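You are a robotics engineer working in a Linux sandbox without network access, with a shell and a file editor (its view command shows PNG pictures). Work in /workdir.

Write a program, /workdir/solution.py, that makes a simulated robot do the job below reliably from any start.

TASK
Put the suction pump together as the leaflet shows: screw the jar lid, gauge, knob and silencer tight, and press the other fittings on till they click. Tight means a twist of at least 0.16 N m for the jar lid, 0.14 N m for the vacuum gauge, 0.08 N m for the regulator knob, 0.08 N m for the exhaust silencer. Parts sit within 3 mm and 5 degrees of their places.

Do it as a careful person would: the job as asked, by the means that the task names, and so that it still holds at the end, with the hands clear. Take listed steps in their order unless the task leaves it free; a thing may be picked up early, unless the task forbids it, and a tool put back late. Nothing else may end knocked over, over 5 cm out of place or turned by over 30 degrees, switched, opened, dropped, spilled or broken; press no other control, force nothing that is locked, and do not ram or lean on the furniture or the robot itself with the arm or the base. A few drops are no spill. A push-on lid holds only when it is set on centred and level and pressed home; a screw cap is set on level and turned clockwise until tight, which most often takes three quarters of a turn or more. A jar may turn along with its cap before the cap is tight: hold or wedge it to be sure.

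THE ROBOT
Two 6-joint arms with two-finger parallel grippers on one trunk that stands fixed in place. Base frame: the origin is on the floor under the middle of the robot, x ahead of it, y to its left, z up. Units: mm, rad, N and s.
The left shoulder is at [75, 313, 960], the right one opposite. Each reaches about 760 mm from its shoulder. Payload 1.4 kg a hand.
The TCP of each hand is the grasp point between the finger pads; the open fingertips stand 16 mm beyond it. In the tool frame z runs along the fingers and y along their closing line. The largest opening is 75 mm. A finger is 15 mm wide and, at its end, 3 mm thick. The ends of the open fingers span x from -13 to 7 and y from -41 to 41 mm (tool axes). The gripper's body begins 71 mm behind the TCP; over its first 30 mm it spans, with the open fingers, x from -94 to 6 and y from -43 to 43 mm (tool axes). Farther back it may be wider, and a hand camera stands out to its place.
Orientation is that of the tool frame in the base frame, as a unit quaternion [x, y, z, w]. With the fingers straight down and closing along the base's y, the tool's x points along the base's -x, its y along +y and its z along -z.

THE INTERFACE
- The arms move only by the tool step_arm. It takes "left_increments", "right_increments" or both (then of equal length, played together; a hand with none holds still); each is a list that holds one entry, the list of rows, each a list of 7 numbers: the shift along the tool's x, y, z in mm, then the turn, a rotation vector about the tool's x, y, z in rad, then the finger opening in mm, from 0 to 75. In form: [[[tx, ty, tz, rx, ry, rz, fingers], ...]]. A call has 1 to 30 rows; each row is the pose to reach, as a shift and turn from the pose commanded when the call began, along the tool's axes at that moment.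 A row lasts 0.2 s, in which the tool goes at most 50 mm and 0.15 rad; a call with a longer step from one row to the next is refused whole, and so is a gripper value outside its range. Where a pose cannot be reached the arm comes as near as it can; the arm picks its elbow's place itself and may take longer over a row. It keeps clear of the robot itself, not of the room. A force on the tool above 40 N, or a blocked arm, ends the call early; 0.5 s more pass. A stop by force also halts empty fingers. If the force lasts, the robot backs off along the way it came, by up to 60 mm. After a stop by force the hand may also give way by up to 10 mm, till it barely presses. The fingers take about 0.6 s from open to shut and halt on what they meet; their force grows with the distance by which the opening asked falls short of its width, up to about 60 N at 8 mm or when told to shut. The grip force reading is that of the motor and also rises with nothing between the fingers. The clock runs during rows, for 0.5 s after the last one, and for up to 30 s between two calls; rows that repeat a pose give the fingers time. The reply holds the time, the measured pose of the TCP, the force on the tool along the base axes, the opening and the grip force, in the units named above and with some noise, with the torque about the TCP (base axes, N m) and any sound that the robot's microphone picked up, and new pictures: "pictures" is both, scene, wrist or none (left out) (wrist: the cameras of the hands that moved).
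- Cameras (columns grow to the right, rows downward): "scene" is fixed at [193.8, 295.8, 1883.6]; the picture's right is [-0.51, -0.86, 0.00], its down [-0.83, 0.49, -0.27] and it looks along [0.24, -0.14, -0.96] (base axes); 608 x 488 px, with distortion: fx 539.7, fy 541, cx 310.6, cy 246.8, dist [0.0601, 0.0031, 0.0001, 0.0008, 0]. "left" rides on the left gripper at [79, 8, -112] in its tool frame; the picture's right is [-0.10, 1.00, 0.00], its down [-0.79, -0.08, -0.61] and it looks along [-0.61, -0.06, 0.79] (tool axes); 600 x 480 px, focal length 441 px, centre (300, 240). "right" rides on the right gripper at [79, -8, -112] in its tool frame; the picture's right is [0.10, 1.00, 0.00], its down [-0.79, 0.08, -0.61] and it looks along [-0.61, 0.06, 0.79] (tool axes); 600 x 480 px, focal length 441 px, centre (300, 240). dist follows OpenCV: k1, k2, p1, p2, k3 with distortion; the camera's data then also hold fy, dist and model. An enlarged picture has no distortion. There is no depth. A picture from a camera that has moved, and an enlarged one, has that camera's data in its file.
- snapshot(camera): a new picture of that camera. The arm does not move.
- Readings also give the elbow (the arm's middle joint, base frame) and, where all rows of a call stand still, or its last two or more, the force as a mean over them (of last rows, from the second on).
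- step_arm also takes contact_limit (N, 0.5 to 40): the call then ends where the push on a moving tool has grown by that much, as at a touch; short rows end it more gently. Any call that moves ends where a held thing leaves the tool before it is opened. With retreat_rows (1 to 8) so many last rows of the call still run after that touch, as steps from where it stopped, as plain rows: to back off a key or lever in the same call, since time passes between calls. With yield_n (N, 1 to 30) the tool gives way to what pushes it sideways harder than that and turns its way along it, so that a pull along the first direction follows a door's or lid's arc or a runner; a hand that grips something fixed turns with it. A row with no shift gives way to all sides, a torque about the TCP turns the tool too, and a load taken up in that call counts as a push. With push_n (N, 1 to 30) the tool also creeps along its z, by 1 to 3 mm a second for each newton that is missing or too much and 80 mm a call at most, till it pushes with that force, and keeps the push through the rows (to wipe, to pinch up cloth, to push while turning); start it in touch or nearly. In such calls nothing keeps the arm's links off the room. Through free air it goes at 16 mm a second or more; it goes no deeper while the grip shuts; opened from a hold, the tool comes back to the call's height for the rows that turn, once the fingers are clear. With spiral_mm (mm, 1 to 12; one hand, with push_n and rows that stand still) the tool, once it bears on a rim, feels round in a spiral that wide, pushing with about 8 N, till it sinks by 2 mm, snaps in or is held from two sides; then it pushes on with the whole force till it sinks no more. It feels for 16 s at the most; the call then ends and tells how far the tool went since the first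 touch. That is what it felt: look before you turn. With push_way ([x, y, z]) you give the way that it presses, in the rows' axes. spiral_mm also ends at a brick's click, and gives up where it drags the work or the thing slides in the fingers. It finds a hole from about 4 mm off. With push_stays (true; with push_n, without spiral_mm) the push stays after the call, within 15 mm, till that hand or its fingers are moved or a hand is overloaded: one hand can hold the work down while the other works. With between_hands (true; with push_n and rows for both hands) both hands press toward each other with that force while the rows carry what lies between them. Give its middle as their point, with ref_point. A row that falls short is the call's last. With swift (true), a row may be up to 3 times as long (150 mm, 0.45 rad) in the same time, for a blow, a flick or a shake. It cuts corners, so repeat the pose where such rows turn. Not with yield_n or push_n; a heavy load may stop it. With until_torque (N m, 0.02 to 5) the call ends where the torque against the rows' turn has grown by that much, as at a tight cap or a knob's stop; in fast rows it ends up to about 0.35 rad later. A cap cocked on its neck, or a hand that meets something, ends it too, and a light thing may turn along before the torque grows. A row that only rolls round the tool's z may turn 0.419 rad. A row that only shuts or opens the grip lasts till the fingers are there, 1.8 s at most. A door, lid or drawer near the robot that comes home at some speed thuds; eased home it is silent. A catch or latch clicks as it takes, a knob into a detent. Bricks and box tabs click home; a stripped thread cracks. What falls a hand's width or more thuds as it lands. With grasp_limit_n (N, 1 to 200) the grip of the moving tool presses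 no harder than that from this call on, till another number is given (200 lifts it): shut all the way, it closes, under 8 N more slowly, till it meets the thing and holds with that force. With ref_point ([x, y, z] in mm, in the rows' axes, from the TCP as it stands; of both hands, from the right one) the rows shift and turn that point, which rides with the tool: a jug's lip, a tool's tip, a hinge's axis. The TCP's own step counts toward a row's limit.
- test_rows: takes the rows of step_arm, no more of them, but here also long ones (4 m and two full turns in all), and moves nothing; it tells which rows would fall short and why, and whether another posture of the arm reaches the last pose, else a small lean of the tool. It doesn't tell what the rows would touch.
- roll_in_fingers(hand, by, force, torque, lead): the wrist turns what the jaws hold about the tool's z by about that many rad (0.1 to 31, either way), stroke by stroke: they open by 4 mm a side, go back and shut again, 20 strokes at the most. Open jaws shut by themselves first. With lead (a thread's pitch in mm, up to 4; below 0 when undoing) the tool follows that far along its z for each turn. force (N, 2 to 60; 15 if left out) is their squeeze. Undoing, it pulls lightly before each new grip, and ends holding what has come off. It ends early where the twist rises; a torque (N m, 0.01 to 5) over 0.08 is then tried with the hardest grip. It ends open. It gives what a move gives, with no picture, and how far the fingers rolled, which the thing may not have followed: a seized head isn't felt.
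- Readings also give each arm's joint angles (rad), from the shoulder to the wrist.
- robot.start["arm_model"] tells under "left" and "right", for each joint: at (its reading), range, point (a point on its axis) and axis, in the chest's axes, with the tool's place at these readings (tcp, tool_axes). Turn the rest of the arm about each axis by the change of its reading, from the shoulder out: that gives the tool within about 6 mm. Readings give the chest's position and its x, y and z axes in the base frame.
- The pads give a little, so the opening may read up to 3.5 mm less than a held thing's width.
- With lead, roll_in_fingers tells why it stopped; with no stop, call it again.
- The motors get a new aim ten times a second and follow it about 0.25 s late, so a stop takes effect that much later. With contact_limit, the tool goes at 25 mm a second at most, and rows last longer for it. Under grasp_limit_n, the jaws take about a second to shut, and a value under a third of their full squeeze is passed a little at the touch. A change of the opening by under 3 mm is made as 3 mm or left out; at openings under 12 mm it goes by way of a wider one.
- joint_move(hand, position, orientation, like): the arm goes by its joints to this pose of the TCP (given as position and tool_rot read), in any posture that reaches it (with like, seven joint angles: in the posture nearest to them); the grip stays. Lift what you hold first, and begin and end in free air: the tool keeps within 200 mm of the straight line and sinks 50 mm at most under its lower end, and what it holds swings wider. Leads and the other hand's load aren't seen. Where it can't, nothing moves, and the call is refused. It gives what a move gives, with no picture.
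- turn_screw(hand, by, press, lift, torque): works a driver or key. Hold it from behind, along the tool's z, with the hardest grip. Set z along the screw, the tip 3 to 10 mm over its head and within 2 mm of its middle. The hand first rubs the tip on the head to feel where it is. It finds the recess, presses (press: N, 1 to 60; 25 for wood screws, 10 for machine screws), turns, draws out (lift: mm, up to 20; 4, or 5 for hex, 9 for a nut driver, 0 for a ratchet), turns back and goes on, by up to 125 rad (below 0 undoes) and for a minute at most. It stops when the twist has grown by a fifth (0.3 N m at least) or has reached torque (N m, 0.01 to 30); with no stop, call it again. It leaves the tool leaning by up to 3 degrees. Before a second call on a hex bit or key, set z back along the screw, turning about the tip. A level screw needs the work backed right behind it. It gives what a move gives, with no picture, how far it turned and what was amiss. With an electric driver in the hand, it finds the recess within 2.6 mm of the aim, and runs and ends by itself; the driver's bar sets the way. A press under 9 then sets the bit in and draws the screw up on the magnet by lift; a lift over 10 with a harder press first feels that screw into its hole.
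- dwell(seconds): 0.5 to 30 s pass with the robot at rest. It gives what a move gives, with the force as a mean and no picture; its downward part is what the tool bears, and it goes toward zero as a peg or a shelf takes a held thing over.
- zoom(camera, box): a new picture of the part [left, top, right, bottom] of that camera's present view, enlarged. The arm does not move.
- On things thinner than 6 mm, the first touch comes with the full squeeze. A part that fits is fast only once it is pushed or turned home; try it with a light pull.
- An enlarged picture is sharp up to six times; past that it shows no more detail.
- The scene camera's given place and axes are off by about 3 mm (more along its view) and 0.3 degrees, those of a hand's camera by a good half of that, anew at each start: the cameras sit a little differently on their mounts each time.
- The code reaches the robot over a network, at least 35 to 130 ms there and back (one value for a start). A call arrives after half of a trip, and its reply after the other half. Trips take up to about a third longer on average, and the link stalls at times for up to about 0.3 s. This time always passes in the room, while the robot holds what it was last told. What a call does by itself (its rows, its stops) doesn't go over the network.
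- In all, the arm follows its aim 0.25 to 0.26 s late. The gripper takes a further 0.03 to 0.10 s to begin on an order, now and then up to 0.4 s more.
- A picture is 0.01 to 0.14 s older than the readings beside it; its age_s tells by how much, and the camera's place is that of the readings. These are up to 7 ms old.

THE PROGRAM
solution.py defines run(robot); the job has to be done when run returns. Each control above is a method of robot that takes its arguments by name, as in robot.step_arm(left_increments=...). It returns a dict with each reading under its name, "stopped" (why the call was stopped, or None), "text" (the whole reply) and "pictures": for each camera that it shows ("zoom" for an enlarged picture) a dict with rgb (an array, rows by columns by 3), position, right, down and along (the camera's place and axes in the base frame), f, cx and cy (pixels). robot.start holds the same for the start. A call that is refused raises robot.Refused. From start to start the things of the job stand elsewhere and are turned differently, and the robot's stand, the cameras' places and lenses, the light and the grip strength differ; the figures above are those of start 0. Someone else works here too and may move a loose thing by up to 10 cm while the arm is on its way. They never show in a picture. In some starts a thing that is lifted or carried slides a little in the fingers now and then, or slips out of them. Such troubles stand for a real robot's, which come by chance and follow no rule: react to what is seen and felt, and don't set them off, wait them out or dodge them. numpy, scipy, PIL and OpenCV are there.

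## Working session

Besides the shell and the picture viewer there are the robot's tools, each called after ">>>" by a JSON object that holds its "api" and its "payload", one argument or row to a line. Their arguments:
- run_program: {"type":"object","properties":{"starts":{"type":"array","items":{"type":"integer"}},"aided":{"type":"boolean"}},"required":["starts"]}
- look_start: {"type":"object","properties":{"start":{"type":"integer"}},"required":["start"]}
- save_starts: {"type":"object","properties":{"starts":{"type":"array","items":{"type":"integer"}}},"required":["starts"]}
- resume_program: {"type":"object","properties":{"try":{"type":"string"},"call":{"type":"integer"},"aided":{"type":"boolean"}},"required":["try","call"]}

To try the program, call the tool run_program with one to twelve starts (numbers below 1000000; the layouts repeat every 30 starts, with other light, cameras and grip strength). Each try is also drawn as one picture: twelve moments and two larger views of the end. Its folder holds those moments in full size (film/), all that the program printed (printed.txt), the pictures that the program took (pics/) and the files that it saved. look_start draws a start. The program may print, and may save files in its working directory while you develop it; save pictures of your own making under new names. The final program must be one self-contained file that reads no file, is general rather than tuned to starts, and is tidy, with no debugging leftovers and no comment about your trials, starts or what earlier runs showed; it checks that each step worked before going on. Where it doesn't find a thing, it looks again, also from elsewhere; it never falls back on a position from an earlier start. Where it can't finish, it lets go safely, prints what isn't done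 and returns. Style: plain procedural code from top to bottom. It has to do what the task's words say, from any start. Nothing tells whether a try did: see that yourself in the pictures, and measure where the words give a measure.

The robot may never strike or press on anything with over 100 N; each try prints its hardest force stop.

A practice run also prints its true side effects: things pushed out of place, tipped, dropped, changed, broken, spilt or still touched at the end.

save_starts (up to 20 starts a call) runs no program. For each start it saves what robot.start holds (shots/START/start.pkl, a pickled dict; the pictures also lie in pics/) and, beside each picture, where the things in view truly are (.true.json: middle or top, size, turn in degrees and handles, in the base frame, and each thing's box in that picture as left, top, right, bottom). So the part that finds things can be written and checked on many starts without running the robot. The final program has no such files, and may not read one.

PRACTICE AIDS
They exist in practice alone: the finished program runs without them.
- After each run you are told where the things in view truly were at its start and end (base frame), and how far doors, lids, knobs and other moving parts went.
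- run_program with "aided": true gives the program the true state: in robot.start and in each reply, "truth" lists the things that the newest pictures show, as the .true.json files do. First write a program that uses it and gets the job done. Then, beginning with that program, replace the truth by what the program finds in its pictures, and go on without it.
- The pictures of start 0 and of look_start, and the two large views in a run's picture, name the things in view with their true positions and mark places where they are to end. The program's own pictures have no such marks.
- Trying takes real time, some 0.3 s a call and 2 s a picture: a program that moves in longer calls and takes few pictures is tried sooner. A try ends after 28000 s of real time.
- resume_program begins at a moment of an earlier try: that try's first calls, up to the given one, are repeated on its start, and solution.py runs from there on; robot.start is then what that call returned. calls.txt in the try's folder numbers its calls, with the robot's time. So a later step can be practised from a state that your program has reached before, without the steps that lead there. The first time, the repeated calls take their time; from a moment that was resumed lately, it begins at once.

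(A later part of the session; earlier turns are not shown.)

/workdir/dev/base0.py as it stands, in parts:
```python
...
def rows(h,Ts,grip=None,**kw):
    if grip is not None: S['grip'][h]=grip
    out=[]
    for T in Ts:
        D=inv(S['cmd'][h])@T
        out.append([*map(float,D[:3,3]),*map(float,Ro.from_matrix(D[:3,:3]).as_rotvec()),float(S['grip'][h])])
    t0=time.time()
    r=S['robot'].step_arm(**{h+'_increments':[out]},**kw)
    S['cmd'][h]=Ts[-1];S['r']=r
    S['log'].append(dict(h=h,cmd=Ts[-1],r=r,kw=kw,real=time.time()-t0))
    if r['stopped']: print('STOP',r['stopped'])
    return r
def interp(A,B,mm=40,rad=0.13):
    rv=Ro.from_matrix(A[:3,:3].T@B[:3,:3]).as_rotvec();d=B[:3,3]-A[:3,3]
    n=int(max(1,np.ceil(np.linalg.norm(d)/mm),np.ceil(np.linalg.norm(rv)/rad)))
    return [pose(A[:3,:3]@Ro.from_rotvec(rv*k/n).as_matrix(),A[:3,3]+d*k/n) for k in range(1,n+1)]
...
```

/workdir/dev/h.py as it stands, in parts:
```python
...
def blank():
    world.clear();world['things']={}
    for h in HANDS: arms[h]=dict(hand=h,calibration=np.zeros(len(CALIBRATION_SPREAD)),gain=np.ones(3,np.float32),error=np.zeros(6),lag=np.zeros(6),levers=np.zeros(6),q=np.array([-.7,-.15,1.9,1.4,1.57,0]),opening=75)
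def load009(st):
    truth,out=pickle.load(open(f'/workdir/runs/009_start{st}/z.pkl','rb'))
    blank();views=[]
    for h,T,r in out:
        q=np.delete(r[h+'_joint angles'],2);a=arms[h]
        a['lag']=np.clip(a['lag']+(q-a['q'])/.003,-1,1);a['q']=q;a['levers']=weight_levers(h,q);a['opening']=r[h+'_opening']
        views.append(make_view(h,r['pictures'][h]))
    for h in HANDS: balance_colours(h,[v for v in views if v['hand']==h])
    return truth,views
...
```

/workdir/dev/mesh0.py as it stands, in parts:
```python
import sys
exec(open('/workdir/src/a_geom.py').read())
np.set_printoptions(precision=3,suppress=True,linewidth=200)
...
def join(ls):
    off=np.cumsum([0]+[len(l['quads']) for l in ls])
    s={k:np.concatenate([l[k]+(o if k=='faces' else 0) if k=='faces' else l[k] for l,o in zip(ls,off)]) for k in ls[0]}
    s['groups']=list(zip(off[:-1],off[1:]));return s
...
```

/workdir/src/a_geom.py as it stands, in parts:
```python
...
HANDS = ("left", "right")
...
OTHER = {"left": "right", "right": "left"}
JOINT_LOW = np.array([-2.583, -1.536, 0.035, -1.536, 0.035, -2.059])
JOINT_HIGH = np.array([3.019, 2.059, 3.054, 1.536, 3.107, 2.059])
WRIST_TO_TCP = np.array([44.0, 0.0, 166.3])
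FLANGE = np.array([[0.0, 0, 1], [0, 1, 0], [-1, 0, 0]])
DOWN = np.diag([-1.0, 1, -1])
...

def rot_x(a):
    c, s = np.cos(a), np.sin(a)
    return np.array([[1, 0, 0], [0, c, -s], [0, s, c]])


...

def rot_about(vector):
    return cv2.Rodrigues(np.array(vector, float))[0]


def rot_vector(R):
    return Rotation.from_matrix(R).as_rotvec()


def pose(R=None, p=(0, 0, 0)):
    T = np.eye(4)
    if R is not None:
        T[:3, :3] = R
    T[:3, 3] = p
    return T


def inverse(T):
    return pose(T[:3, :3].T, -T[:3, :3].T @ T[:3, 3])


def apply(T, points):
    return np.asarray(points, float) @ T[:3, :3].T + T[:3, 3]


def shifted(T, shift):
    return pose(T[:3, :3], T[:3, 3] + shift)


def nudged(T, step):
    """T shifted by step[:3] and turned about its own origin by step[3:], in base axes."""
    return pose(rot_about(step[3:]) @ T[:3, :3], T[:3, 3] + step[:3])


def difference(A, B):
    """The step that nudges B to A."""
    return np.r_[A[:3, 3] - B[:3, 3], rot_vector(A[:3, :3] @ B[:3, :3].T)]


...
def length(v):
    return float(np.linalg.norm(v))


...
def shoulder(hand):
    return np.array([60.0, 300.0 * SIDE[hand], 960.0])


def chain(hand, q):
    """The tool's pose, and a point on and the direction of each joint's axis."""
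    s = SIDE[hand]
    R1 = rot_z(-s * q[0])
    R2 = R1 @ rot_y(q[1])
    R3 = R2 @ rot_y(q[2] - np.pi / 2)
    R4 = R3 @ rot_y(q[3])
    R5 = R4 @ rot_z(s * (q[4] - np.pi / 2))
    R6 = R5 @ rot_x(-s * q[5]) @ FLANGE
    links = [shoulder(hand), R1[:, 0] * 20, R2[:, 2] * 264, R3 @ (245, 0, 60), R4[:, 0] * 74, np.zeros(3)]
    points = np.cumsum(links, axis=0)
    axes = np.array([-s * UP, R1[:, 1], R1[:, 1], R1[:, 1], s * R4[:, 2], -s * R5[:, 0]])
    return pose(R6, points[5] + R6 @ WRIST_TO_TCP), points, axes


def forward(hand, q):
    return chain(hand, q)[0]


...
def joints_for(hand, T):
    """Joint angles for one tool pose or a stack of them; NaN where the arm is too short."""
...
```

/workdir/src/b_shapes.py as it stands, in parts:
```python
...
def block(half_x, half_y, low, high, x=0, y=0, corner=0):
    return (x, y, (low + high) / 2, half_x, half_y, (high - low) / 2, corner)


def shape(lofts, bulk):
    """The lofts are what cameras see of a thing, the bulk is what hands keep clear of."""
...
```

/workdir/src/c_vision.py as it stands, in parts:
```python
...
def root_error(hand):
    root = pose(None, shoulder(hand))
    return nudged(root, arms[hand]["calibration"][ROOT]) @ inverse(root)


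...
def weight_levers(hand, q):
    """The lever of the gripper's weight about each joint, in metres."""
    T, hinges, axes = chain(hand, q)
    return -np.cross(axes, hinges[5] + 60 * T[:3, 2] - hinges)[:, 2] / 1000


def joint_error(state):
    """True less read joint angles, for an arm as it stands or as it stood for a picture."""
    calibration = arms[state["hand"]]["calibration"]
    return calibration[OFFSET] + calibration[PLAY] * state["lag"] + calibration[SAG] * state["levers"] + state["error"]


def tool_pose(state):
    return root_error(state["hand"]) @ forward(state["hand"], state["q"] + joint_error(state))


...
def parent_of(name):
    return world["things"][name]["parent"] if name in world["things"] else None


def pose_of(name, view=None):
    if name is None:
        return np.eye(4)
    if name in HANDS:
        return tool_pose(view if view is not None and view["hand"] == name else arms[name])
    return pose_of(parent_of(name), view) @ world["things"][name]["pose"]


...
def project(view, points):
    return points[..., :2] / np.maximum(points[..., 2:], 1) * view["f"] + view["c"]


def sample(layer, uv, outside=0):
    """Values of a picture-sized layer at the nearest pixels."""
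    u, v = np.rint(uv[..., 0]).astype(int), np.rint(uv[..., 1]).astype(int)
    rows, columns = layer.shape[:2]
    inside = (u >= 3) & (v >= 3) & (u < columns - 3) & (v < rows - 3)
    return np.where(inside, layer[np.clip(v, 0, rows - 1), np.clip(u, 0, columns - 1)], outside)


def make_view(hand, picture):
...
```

```bash
cd /workdir && python - <<'E'
s=open('src/a_geom.py').read()
a=s.index("def rot_x");b=s.index("def rot_about")
s=s[:a]+'''def rot_axis(k, angle):
    """The turn about the k-th axis, for one angle or an array of them."""
    i, j = (k + 1) % 3, (k + 2) % 3
    R = np.zeros(np.shape(angle) + (3, 3))
    R[..., k, k] = 1
    R[..., i, i] = R[..., j, j] = np.cos(angle)
    R[..., j, i] = np.sin(angle)
    R[..., i, j] = -R[..., j, i]
    return R


def rot_x(angle):
    return rot_axis(0, angle)


def rot_y(angle):
    return rot_axis(1, angle)


def rot_z(angle):
    return rot_axis(2, angle)


'''+s[b:]
a=s.index("def pose(");b=s.index("def nudged")
s=s[:a]+'''def pose(R=None, p=(0, 0, 0)):
    R = np.eye(3) if R is None else R
    T = np.zeros(np.broadcast_shapes(R.shape[:-2], np.shape(p)[:-1]) + (4, 4))
    T[..., :3, :3], T[..., :3, 3], T[..., 3, 3] = R, p, 1
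    return T


def inverse(T):
    return np.linalg.inv(T)


def apply(T, points):
    """Points carried by one pose, or by each of a stack of poses."""
    if T.ndim > 2:
        return points @ np.swapaxes(T[..., :3, :3], -1, -2) + T[..., None, :3, 3]
    return np.asarray(points, float) @ T[:3, :3].T + T[:3, 3]


def shifted(T, shift):
    return pose(T[..., :3, :3], T[..., :3, 3] + shift)


'''+s[b:]
a=s.index("    R1 = rot_z(-s * q[0])");b=s.index("def forward")
s=s[:a]+'''    R1 = rot_z(-s * q[..., 0])
    R2 = R1 @ rot_y(q[..., 1])
    R3 = R2 @ rot_y(q[..., 2] - np.pi / 2)
    R4 = R3 @ rot_y(q[..., 3])
    R5 = R4 @ rot_z(s * (q[..., 4] - np.pi / 2))
    R6 = R5 @ rot_x(-s * q[..., 5]) @ FLANGE
    links = [0 * R1[..., 0], 20 * R1[..., 0], 264 * R2[..., 2], R3 @ (245, 0, 60), 74 * R4[..., 0], 0 * R1[..., 0]]
    points = shoulder(hand) + np.cumsum(np.stack(links, -2), -2)
    axes = np.stack([-s * R1[..., 2], R1[..., 1], R1[..., 1], R1[..., 1], s * R4[..., 2], -s * R5[..., 0]], -2)
    return pose(R6, points[..., 5, :] + R6 @ WRIST_TO_TCP), points, axes


'''+s[b:]
open('src/a_geom.py','w').write(s)
E
cat > src/d_motion.py <<'E'

# ---------------------------------------------------------------- reach and clearance

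TRUNK = np.array([block(75, 215, 0, 1150, corner=40)])


class Setback(Exception):
    """A step didn't go as planned."""


def true_joints(hand):
    return arms[hand]["q"] + joint_error(arms[hand])


def joints_at(hand, T):
    """The true joint angles for a tool pose or a stack of them."""
    return joints_for(hand, inverse(root_error(hand)) @ T)


def joint_room(hand, q):
    """How far true joint angles stay from the limits and from a stretched elbow; negative if out of reach."""
    read = q - arms[hand]["calibration"][OFFSET]
    return np.nan_to_num(np.minimum(read - JOINT_LOW - (0, 0, 0.35, 0, 0, 0), JOINT_HIGH - read).min(-1) - 0.03, nan=-1)


def finger_balls():
    """Balls (x, y, z, radius) that fill the finger on the +y side when the hand is shut."""
    sections, balls = np.array(FINGER), []
    for z in (14.5, 11, 7, 2, -4, -11, -19, -28, -38, -49, -58):
        front, back, inner, outer = (np.interp(z, sections[:, 0], sections[:, k]) for k in (1, 2, 3, 4))
        r = max((outer - inner) / 2 + 0.3, 1.5)
        count = int((front - back - 2 * r) / (4 + r)) + 2
        balls += [(x, inner + r, z, r) for x in np.linspace(back + r - 2, front - r, count)]
    return np.array(balls)


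FINGER_BALLS = finger_balls()
BODY_BALLS = np.array([(x, y, -79, 14) for x in np.linspace(-88, -5, 5) for y in np.linspace(-32, 32, 4)]
                      + [(-44, 0, z, 34) for z in (-112, -140, -166)] + [(x, 0, -118, 16) for x in (0, 22, 44, 62)]
                      + [(86, y, -121, 21) for y in (-7, 7)], float)


def hand_balls(opening):
    finger = FINGER_BALLS + (0, opening / 2, 0, 0)
    return np.vstack([finger, finger * (1, -1, 1, 1), BODY_BALLS])


def part_balls(name, T):
    """Points on the skin of a part at pose T, as balls of no size."""
    solid = SHAPES[name]
    skin = np.vstack([solid["a"] + (solid["b"] - solid["a"]) * share for share in np.linspace(0, 1, 10)])
    skin = skin[np.unique(np.rint(skin / max(5, solid["radius"] / 6)), axis=0, return_index=True)[1]]
    return np.c_[apply(T, skin), np.zeros(len(skin))]


def carried(T, balls):
    points = apply(T, balls[:, :3])
    return np.concatenate([points, np.broadcast_to(balls[:, 3:], points.shape[:-1] + (1,))], -1)


def arm_balls(hand, q, at_tool):
    """Balls that fill an arm and the given balls at its tool, for true joint angles or a stack of them."""
    T, hinges, axes = chain(hand, q)
    centres = [hinges[..., k, :] + (hinges[..., k + 1, :] - hinges[..., k, :]) * share
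               for k, shares in ((1, (0.5, 0.75, 1)), (2, (0.2, 0.4, 0.6, 0.8, 1))) for share in shares]
    centres += [hinges[..., 4, :] + axes[..., 4, :] * side for side in (-45, 45)]
    links = apply(root_error(hand), np.stack(centres, -2))
    links = np.concatenate([links, np.full(links.shape[:-1] + (1,), 45.0)], -1)
    return np.concatenate([links, carried(root_error(hand) @ T, at_tool)], -2)


def bulk_distance(bulk, points):
    beyond = np.abs(points[..., None, :] - bulk[:, :3]) - bulk[:, 3:6]
    x, y, z = beyond[..., 0] + bulk[:, 6], beyond[..., 1] + bulk[:, 6], beyond[..., 2]
    flat = np.hypot(np.maximum(x, 0), np.maximum(y, 0)) + np.minimum(np.maximum(x, y), 0) - bulk[:, 6]
    return (np.hypot(np.maximum(flat, 0), np.maximum(z, 0)) + np.minimum(np.maximum(flat, z), 0)).min(-1)


def gap_to(balls, name, T, most=60.0):
    """The least distance of each set of balls from a thing at pose T, or most if that is less."""
    solid = SHAPES[name]
    local = apply(inverse(T), balls[..., :3])
    near = (np.abs(local - solid["middle"]) < solid["corners"].max(0) - solid["middle"] + most + balls[..., 3:]).all(-1)
    gaps = np.full(near.shape, float(most))
    gaps[near] = bulk_distance(solid["bulk"], local[near]) - balls[near][:, 3]
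    return np.minimum(gaps.min(-1), most)


def clearance(balls, without=(), most=60.0):
    """The least distance of each set of balls from the table and the things on it."""
    gaps = np.minimum((balls[..., 2] - balls[..., 3]).min(-1) - TABLE_Z, most)
    for name in world["things"]:
        if name not in without and parent_of(name) not in HANDS:
            gaps = np.minimum(gaps, gap_to(balls, name, pose_of(name), most))
    return gaps


def gap_between(balls, others):
    squares = (balls[..., :3] ** 2).sum(-1)[..., None] + (others[:, :3] ** 2).sum(-1) - 2 * balls[..., :3] @ others[:, :3].T
    return (np.sqrt(np.maximum(squares, 0)) - balls[..., 3:] - others[:, 3]).min((-1, -2))


def held_by(hand):
    return next((name for name in world["things"] if parent_of(name) == hand), None)


def laden_balls(hand):
    """The hand as it is, with what it holds."""
    name, balls = held_by(hand), hand_balls(max(arms[hand]["opening"], arms[hand]["grip"]))
    return np.vstack([balls, part_balls(name, world["things"][name]["pose"])]) if name else balls


def arm_clearance(hand, q):
    """Each posture's distance from things, from the trunk and from the other arm."""
    balls = arm_balls(hand, q, laden_balls(hand))
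    other = arm_balls(OTHER[hand], true_joints(OTHER[hand]), laden_balls(OTHER[hand])[::2])
    trunk = (bulk_distance(TRUNK, balls[..., 4:, :3]) - balls[..., 4:, 3]).min(-1)
    unseen = (balls[..., 2] - balls[..., 3]).min(-1) - world["unseen top"]
    return np.minimum.reduce([clearance(balls), gap_between(balls, other), trunk, unseen])


# ---------------------------------------------------------------- moving the arms

STIFFNESS = np.array([80.0, 80, 80, 10, 10, 10])
FRICTION = np.array([0.003, 0.014, 0.015, 0.009, 0.009, 0.011])
DRAG = np.array([0.3, 0.3, 0.3, 0.75, 0.75, 0.75])
PARKED = np.array([-0.9, -0.15, 1.8, 1.4, np.pi / 2, 0.0])


def take_in(reply):
    for hand, arm in arms.items():
        q = np.delete(reply[hand + "_joint angles"], 2)
        arm["lag"] = np.clip(arm["lag"] + (q - arm.get("q", q)) / 0.004, -1, 1)
        arm.update(q=q, levers=weight_levers(hand, q), opening=reply[hand + "_opening"],
                   force=np.array(reply.get(hand + "_mean force", reply[hand + "_wrist_force"])))
    world["heard"] += " ".join(line for line in reply["text"].splitlines() if "sound" in line)
    return reply


def rest_here(hand):
    """Makes the arm's present pose its commanded one."""
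    arm = arms[hand]
    q = np.clip(arm["q"], JOINT_LOW + 0.01, JOINT_HIGH - 0.01)
    T = forward(hand, q)
    arm.update(command=q, load=np.zeros(6))
    try:
        take_in(world["robot"].joint_move(hand=hand, position=T[:3, 3].tolist(), like=np.insert(q, 2, 0).tolist(),
                                          orientation=Rotation.from_matrix(T[:3, :3]).as_quat().tolist()))
    except world["robot"].Refused as refusal:
        print(f"The {hand} arm keeps its last command: {refusal}")


def strides(hand, path):
    """The tool's shift and turn between successive joint vectors."""
    T = forward(hand, path)
    return (np.linalg.norm(np.diff(T[:, :3, 3], axis=0), axis=1),
            np.linalg.norm(rot_vector(T[1:, :3, :3] @ np.swapaxes(T[:-1, :3, :3], 1, 2)), axis=1))


def drive(hand, commands, **options):
    """Sends the motors through joint commands, one row each unless a step is too long for that."""
    arm = arms[hand]
    path = np.vstack([arm["command"], np.clip(commands, JOINT_LOW + (0, 0, 0.3, 0, 0, 0) + 0.005, JOINT_HIGH - 0.005)])
    shifts, turns = strides(hand, path)
    counts = np.maximum(shifts / 46, turns / 0.14).astype(int) + 1
    path = np.vstack([np.linspace(a, b, n + 1)[1:] for a, b, n in zip(path, path[1:], counts)])
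    for piece in np.array_split(path, (len(path) + 29) // 30):
        steps = inverse(forward(hand, arm["command"])) @ forward(hand, piece)
        rows = np.c_[steps[:, :3, 3], rot_vector(steps[:, :3, :3]), np.full(len(steps), arm["grip"])]
        reply = take_in(world["robot"].step_arm(**{hand + "_increments": [rows.tolist()]}, **options))
        arm["command"] = piece[-1]
        if reply["stopped"]:
            rest_here(hand)
            raise Setback(f"the {hand} arm was stopped: {reply['stopped']}")


def follow(hand, path, pace=36.0, rest=1):
    """Moves along true joint angles at pace mm a row, leading each joint by its friction and drag."""
    arm = arms[hand]
    path = np.vstack([arm["q"], path - joint_error(arm)])
    if np.isnan(path).any():
        raise Setback(f"the way is out of the {hand} arm's reach")
    path = np.vstack([path[0]] + [np.linspace(a, b, 7)[1:] for a, b in zip(path, path[1:])])
    shifts, turns = strides(hand, path)
    rows = np.maximum.reduce([shifts, turns * 310, np.abs(np.diff(path, axis=0)).max(1) * 200]) / pace
    clock = np.r_[0, np.cumsum(rows + 1e-9)]
    speed = np.r_[0.5, np.ones(int(clock[-1])), 0.6, 0.2]
    times = np.r_[0, np.cumsum(speed)] / speed.sum() * clock[-1]
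    path = np.stack([np.interp(times, clock, column) for column in path.T], 1)
    rates = np.gradient(np.vstack([path, path[-1]]), axis=0)
    lead, commands = np.zeros(6), []
    for k in range(1, len(path)):
        lead = np.clip(lead + (path[k] - path[k - 1]) / 0.002, -1, 1)
        commands.append(path[k] + FRICTION * lead + DRAG * rates[k])
    drive(hand, np.array(commands + [path[-1] + FRICTION * lead] * rest) + arm["load"])


def glide(hand, poses, pace=12.0, rest=1):
    """Moves the tool along straight lines through the poses."""
    path, here = [], tool_pose(arms[hand])
    for T in poses:
        step = difference(T, here)
        count = int(max(length(step[:3]) / 8, length(step[3:]) / 0.05)) + 1
        path += [nudged(here, step * (k + 1) / count) for k in range(count)]
        here = T
    follow(hand, joints_at(hand, np.array(path)), pace, rest)


def route(hand, goal):
    """Joint waypoints to a goal that keep 28 mm clear, or near the two ends as clear as these are."""
    start = true_joints(hand)
    ends = np.array([start, goal])
    places, gaps = forward(hand, ends)[:, :3, 3], arm_clearance(hand, ends)

    def is_free(a, b):
        path = np.linspace(a, b, int(np.abs(b - a) @ (20, 20, 16, 9, 7, 5)) + 3)
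        for part in (path[1::5], path):
            away = np.linalg.norm(forward(hand, part)[:, None, :3, 3] - places, axis=2)
            if (arm_clearance(hand, part) < np.minimum(28, (gaps - 2 + 0.2 * away).min(1))).any():
                return False
        return True

    if is_free(start, goal):
        return [goal]
    random = world["random"]
    for attempt in range(300):
        spread = 0.05 + attempt / 300
        vias = start + (goal - start) * np.array([[random.uniform(0, 0.4)], [random.uniform(0.6, 1)]])
        vias += spread * (random.normal(size=(2, 6)) * (0.4, 0.3, 0.5, 0.5, 0.3, 0.3) - (0, 1, 0, 0, 0, 0))
        vias = np.clip(vias, JOINT_LOW + 0.4, JOINT_HIGH - 0.12)
        if is_free(vias[1], goal) and is_free(start, vias[0]) and is_free(*vias):
            return [*vias, goal]
    raise Setback(f"no free way for the {hand} arm")


def travel(hand, goal, rest=2):
    """Brings an arm to true joint angles round what is in the way."""
    follow(hand, np.array(route(hand, goal)), rest=rest)


def set_grip(hand, opening, force=200):
    arms[hand]["grip"] = opening
    drive(hand, [arms[hand]["command"]] * 2, grasp_limit_n=force)


def snap(hand):
    return make_view(hand, take_in(world["robot"].snapshot(camera=hand))["pictures"][hand])


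def begin(robot):
    world.update(robot=robot, things={}, heard="", random=np.random.default_rng(0))
    world["unseen top"] = TABLE_Z + 160
    for hand in HANDS:
        arms[hand] = {"hand": hand, "calibration": np.zeros(len(CALIBRATION_SPREAD)), "gain": np.ones(3, np.float32),
                      "error": np.zeros(6), "lag": np.zeros(6), "grip": 75}
    take_in(robot.start)
    for hand in HANDS:
        rest_here(hand)
E
cat > /tmp/t.py <<'E'
exec(open('/workdir/dev/h.py').read())
blank();world['unseen top']=900
# greedy choice of survey postures (mirrored for the two arms)
rng=np.random.default_rng(1)
cells=np.stack(np.meshgrid(np.arange(240,740,20),np.arange(-80,660,20),[765]),-1).reshape(-1,3)
cand=[]
arms['right']['q']=PARKED;[arms[h].update(grip=75) for h in HANDS]
pic=dict(f=441,cx=300,cy=240,rgb=np.zeros((480,600,3),np.uint8));v=make_view('left',pic)
while len(cand)<2500:
    x,y,z,a,t,r=rng.integers(20,62)*10,rng.integers(-5,65)*10,rng.integers(97,110)*10,rng.integers(-16,12)*10,rng.integers(-2,5)*10,rng.integers(-2,3)*10
    T=pose(rot_z(np.radians(a))@rot_y(-np.radians(t))@rot_x(np.radians(r))@DOWN,(x,y,z));q=joints_at('left',T)
    if joint_room('left',q)<.05 or q[2]>2.4 or abs(q[5])>1.5 or arm_clearance('left',q)<50: continue
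    C=T@CAMERA_MOUNT['left'];P=apply(inverse(C),cells);ok=np.ones(len(P),bool)
    for d in ((25,0,0),(-25,0,0),(0,25,0),(0,-25,0)): ok&=sample(v['clear'],project(v,P+d),False)
    dist=np.linalg.norm(P,axis=1);w=ok*np.clip((620-dist)/200,0,1)*np.clip(((C[2,3]-765)/dist-.45)/.3,0,1)
    cand.append(((x,y,z,a,t,r),q,w))
W=np.array([c[2] for c in cand]);sel=list(rng.integers(0,len(W),12))
for it in range(5):
    for k in range(len(sel)):
        rest=W[sel[:k]+sel[k+1:]].sum(0);sel[k]=int(np.argmin(np.exp(-.8*(rest+W)).sum(1)))
cov=W[sel].sum(0);print(np.percentile(cov,[0,2,10,50]))
import itertools
Q=np.array([PARKED]+[cand[i][1] for i in sel]);best=None
for it in range(30000):
    o=np.r_[0,1+rng.permutation(12),0] if best is None else best[1].copy()
    i,j=sorted(rng.integers(1,14,2));o[i:j]=o[i:j][::-1]
    if it%2: i,j=sorted(rng.integers(1,14,2));o[i:j]=o[i:j][::-1]
    L=np.linalg.norm(np.diff(Q[o],axis=0),axis=1).sum()
    if best is None or L<best[0]: best=(L,o)
print(best[0])
for k in best[1][1:-1]: c=cand[sel[k-1]];print(tuple(map(int,c[0])),c[1])
E
python /tmp/t.py
```

```text
[0.   0.6  1.05 2.02]
11.632496477961578
(350, 340, 1040, -70, -10, 20) [ 0.17 -0.08  1.75  1.24  1.89 -1.12]
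(350, 470, 1040, -50, -10, 20) [-0.27  0.05  1.62  1.21  1.87 -1.21]
(350, 530, 1040, -50, -20, 20) [-0.37  0.16  1.56  1.17  2.   -1.36]
(500, 450, 1010, -50, -10, 20) [-0.13  0.68  0.88  1.37  1.9  -1.07]
(570, 280, 1000, -80, -10, 20) [ 0.21  0.86  0.61  1.4   1.85 -1.26]
(350, 110, 1030, -100, -20, 20) [ 0.9   0.29  1.44  1.37  2.06 -0.92]
(260, 120, 1000, -30, 0, 0) [0.7  0.16 1.58 1.41 1.57 0.18]
(240, 150, 1000, -10, 0, 0) [0.61 0.01 1.74 1.4  1.57 0.44]
(370, 120, 1010, 30, 0, -10) [0.38 0.31 1.37 1.33 1.46 0.91]
(470, 130, 980, 20, 10, -10) [0.32 0.6  1.03 1.26 1.54 0.66]
(500, 430, 1010, 70, 10, -10) [-0.35  0.71  0.74  1.45  1.59  0.85]
(340, 370, 1040, 110, -10, -10) [-0.51 -0.07  1.71  1.36  1.37  1.44]
```

```bash
cd /workdir && ls -la . src dev && wc -l src/*.py
```

```text
.:
total 48
drwxr-xr-x  9 agent agent 4096 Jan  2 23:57 .
drwxr-xr-x 22 root  root  4096 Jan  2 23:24 ..
drwxr-xr-x  3 agent agent 4096 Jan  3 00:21 dev
-rw-r--r--  1 agent agent  556 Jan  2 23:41 mont.py
drwxr-xr-x  2 agent agent 4096 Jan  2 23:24 pics
drwxr-xr-x 32 agent agent 4096 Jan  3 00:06 runs
drwxr-xr-x 22 agent agent 4096 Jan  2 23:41 shots
-rw-r--r--  1 agent agent 2464 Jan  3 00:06 solution.py
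drwxr-xr-x  2 agent agent 4096 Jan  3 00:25 src
drwxr-xr-x  3 agent agent 4096 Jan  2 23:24 start0
drwxr-xr-x  2 agent agent 4096 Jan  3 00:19 v

dev:
total 308
drwxr-xr-x 3 agent agent  4096 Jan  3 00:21 .
drwxr-xr-x 9 agent agent  4096 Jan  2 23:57 ..
drwxr-xr-x 2 agent agent  4096 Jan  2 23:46 __pycache__
-rw-r--r-- 1 agent agent 10864 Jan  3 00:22 all0.pkl
-rw-r--r-- 1 agent agent  6268 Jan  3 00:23 all1.pkl
-rw-r--r-- 1 agent agent 10791 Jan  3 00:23 all10.pkl
-rw-r--r-- 1 agent agent  6410 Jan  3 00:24 all11.pkl
-rw-r--r-- 1 agent agent 10756 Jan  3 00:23 all2.pkl
-rw-r--r-- 1 agent agent  6269 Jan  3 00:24 all3.pkl
-rw-r--r-- 1 agent agent 10829 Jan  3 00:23 all6.pkl
-rw-r--r-- 1 agent agent  6163 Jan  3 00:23 all9.pkl
-rw-r--r-- 1 agent agent  3365 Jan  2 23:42 base0.py
-rw-r--r-- 1 agent agent 10152 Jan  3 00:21 cal0.pkl
-rw-r--r-- 1 agent agent  5628 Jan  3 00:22 cal1.pkl
-rw-r--r-- 1 agent agent   775 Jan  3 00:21 cal1.py
-rw-r--r-- 1 agent agent 10154 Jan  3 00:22 cal10.pkl
-rw-r--r-- 1 agent agent  5452 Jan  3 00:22 cal11.pkl
-rw-r--r-- 1 agent agent  5452 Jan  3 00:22 cal13.pkl
-rw-r--r-- 1 agent agent  5452 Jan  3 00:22 cal15.pkl
-rw-r--r-- 1 agent agent  5630 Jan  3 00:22 cal18.pkl
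-rw-r--r-- 1 agent agent  9798 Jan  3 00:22 cal2.pkl
-rw-r--r-- 1 agent agent  2618 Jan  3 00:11 cal2.py
-rw-r--r-- 1 agent agent  5452 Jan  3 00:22 cal3.pkl
-rw-r--r-- 1 agent agent  5452 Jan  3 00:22 cal4.pkl
-rw-r--r-- 1 agent agent  5452 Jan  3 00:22 cal5.pkl
-rw-r--r-- 1 agent agent  9976 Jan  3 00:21 cal6.pkl
-rw-r--r-- 1 agent agent  5452 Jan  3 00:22 cal7.pkl
-rw-r--r-- 1 agent agent  5452 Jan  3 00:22 cal8.pkl
-rw-r--r-- 1 agent agent  5452 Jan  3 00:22 cal9.pkl
-rw-r--r-- 1 agent agent  1609 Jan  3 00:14 col.py
-rw-r--r-- 1 agent agent  5514 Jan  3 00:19 dims.py
-rw-r--r-- 1 agent agent  2758 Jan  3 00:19 dims2.py
-rw-r--r-- 1 agent agent   739 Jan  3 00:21 find1.py
-rw-r--r-- 1 agent agent  1582 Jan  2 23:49 fit1.py
-rw-r--r-- 1 agent agent   954 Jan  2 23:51 fit2.py
-rw-r--r-- 1 agent agent  2127 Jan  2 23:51 fit3.py
-rw-r--r-- 1 agent agent   448 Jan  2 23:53 g1.py
-rw-r--r-- 1 agent agent  5570 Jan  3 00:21 h.py
-rw-r--r-- 1 agent agent  8698 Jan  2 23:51 mesh0.py
-rw-r--r-- 1 agent agent  1801 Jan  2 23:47 rect.py
-rw-r--r-- 1 agent agent  1126 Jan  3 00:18 zooms.py
-rw-r--r-- 1 agent agent   506 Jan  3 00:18 zshow.py

src:
total 72
drwxr-xr-x 2 agent agent  4096 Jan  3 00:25 .
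drwxr-xr-x 9 agent agent  4096 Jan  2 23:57 ..
-rw-r--r-- 1 agent agent  4745 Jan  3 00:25 a_geom.py
-rw-r--r-- 1 agent agent  1142 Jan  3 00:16 b2_colours.py
-rw-r--r-- 1 agent agent 13010 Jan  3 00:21 b_shapes.py
-rw-r--r-- 1 agent agent 21823 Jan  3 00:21 c_vision.py
-rw-r--r-- 1 agent agent 11781 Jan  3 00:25 d_motion.py
  154 src/a_geom.py
   22 src/b2_colours.py
  205 src/b_shapes.py
  410 src/c_vision.py
  258 src/d_motion.py
 1049 total
```

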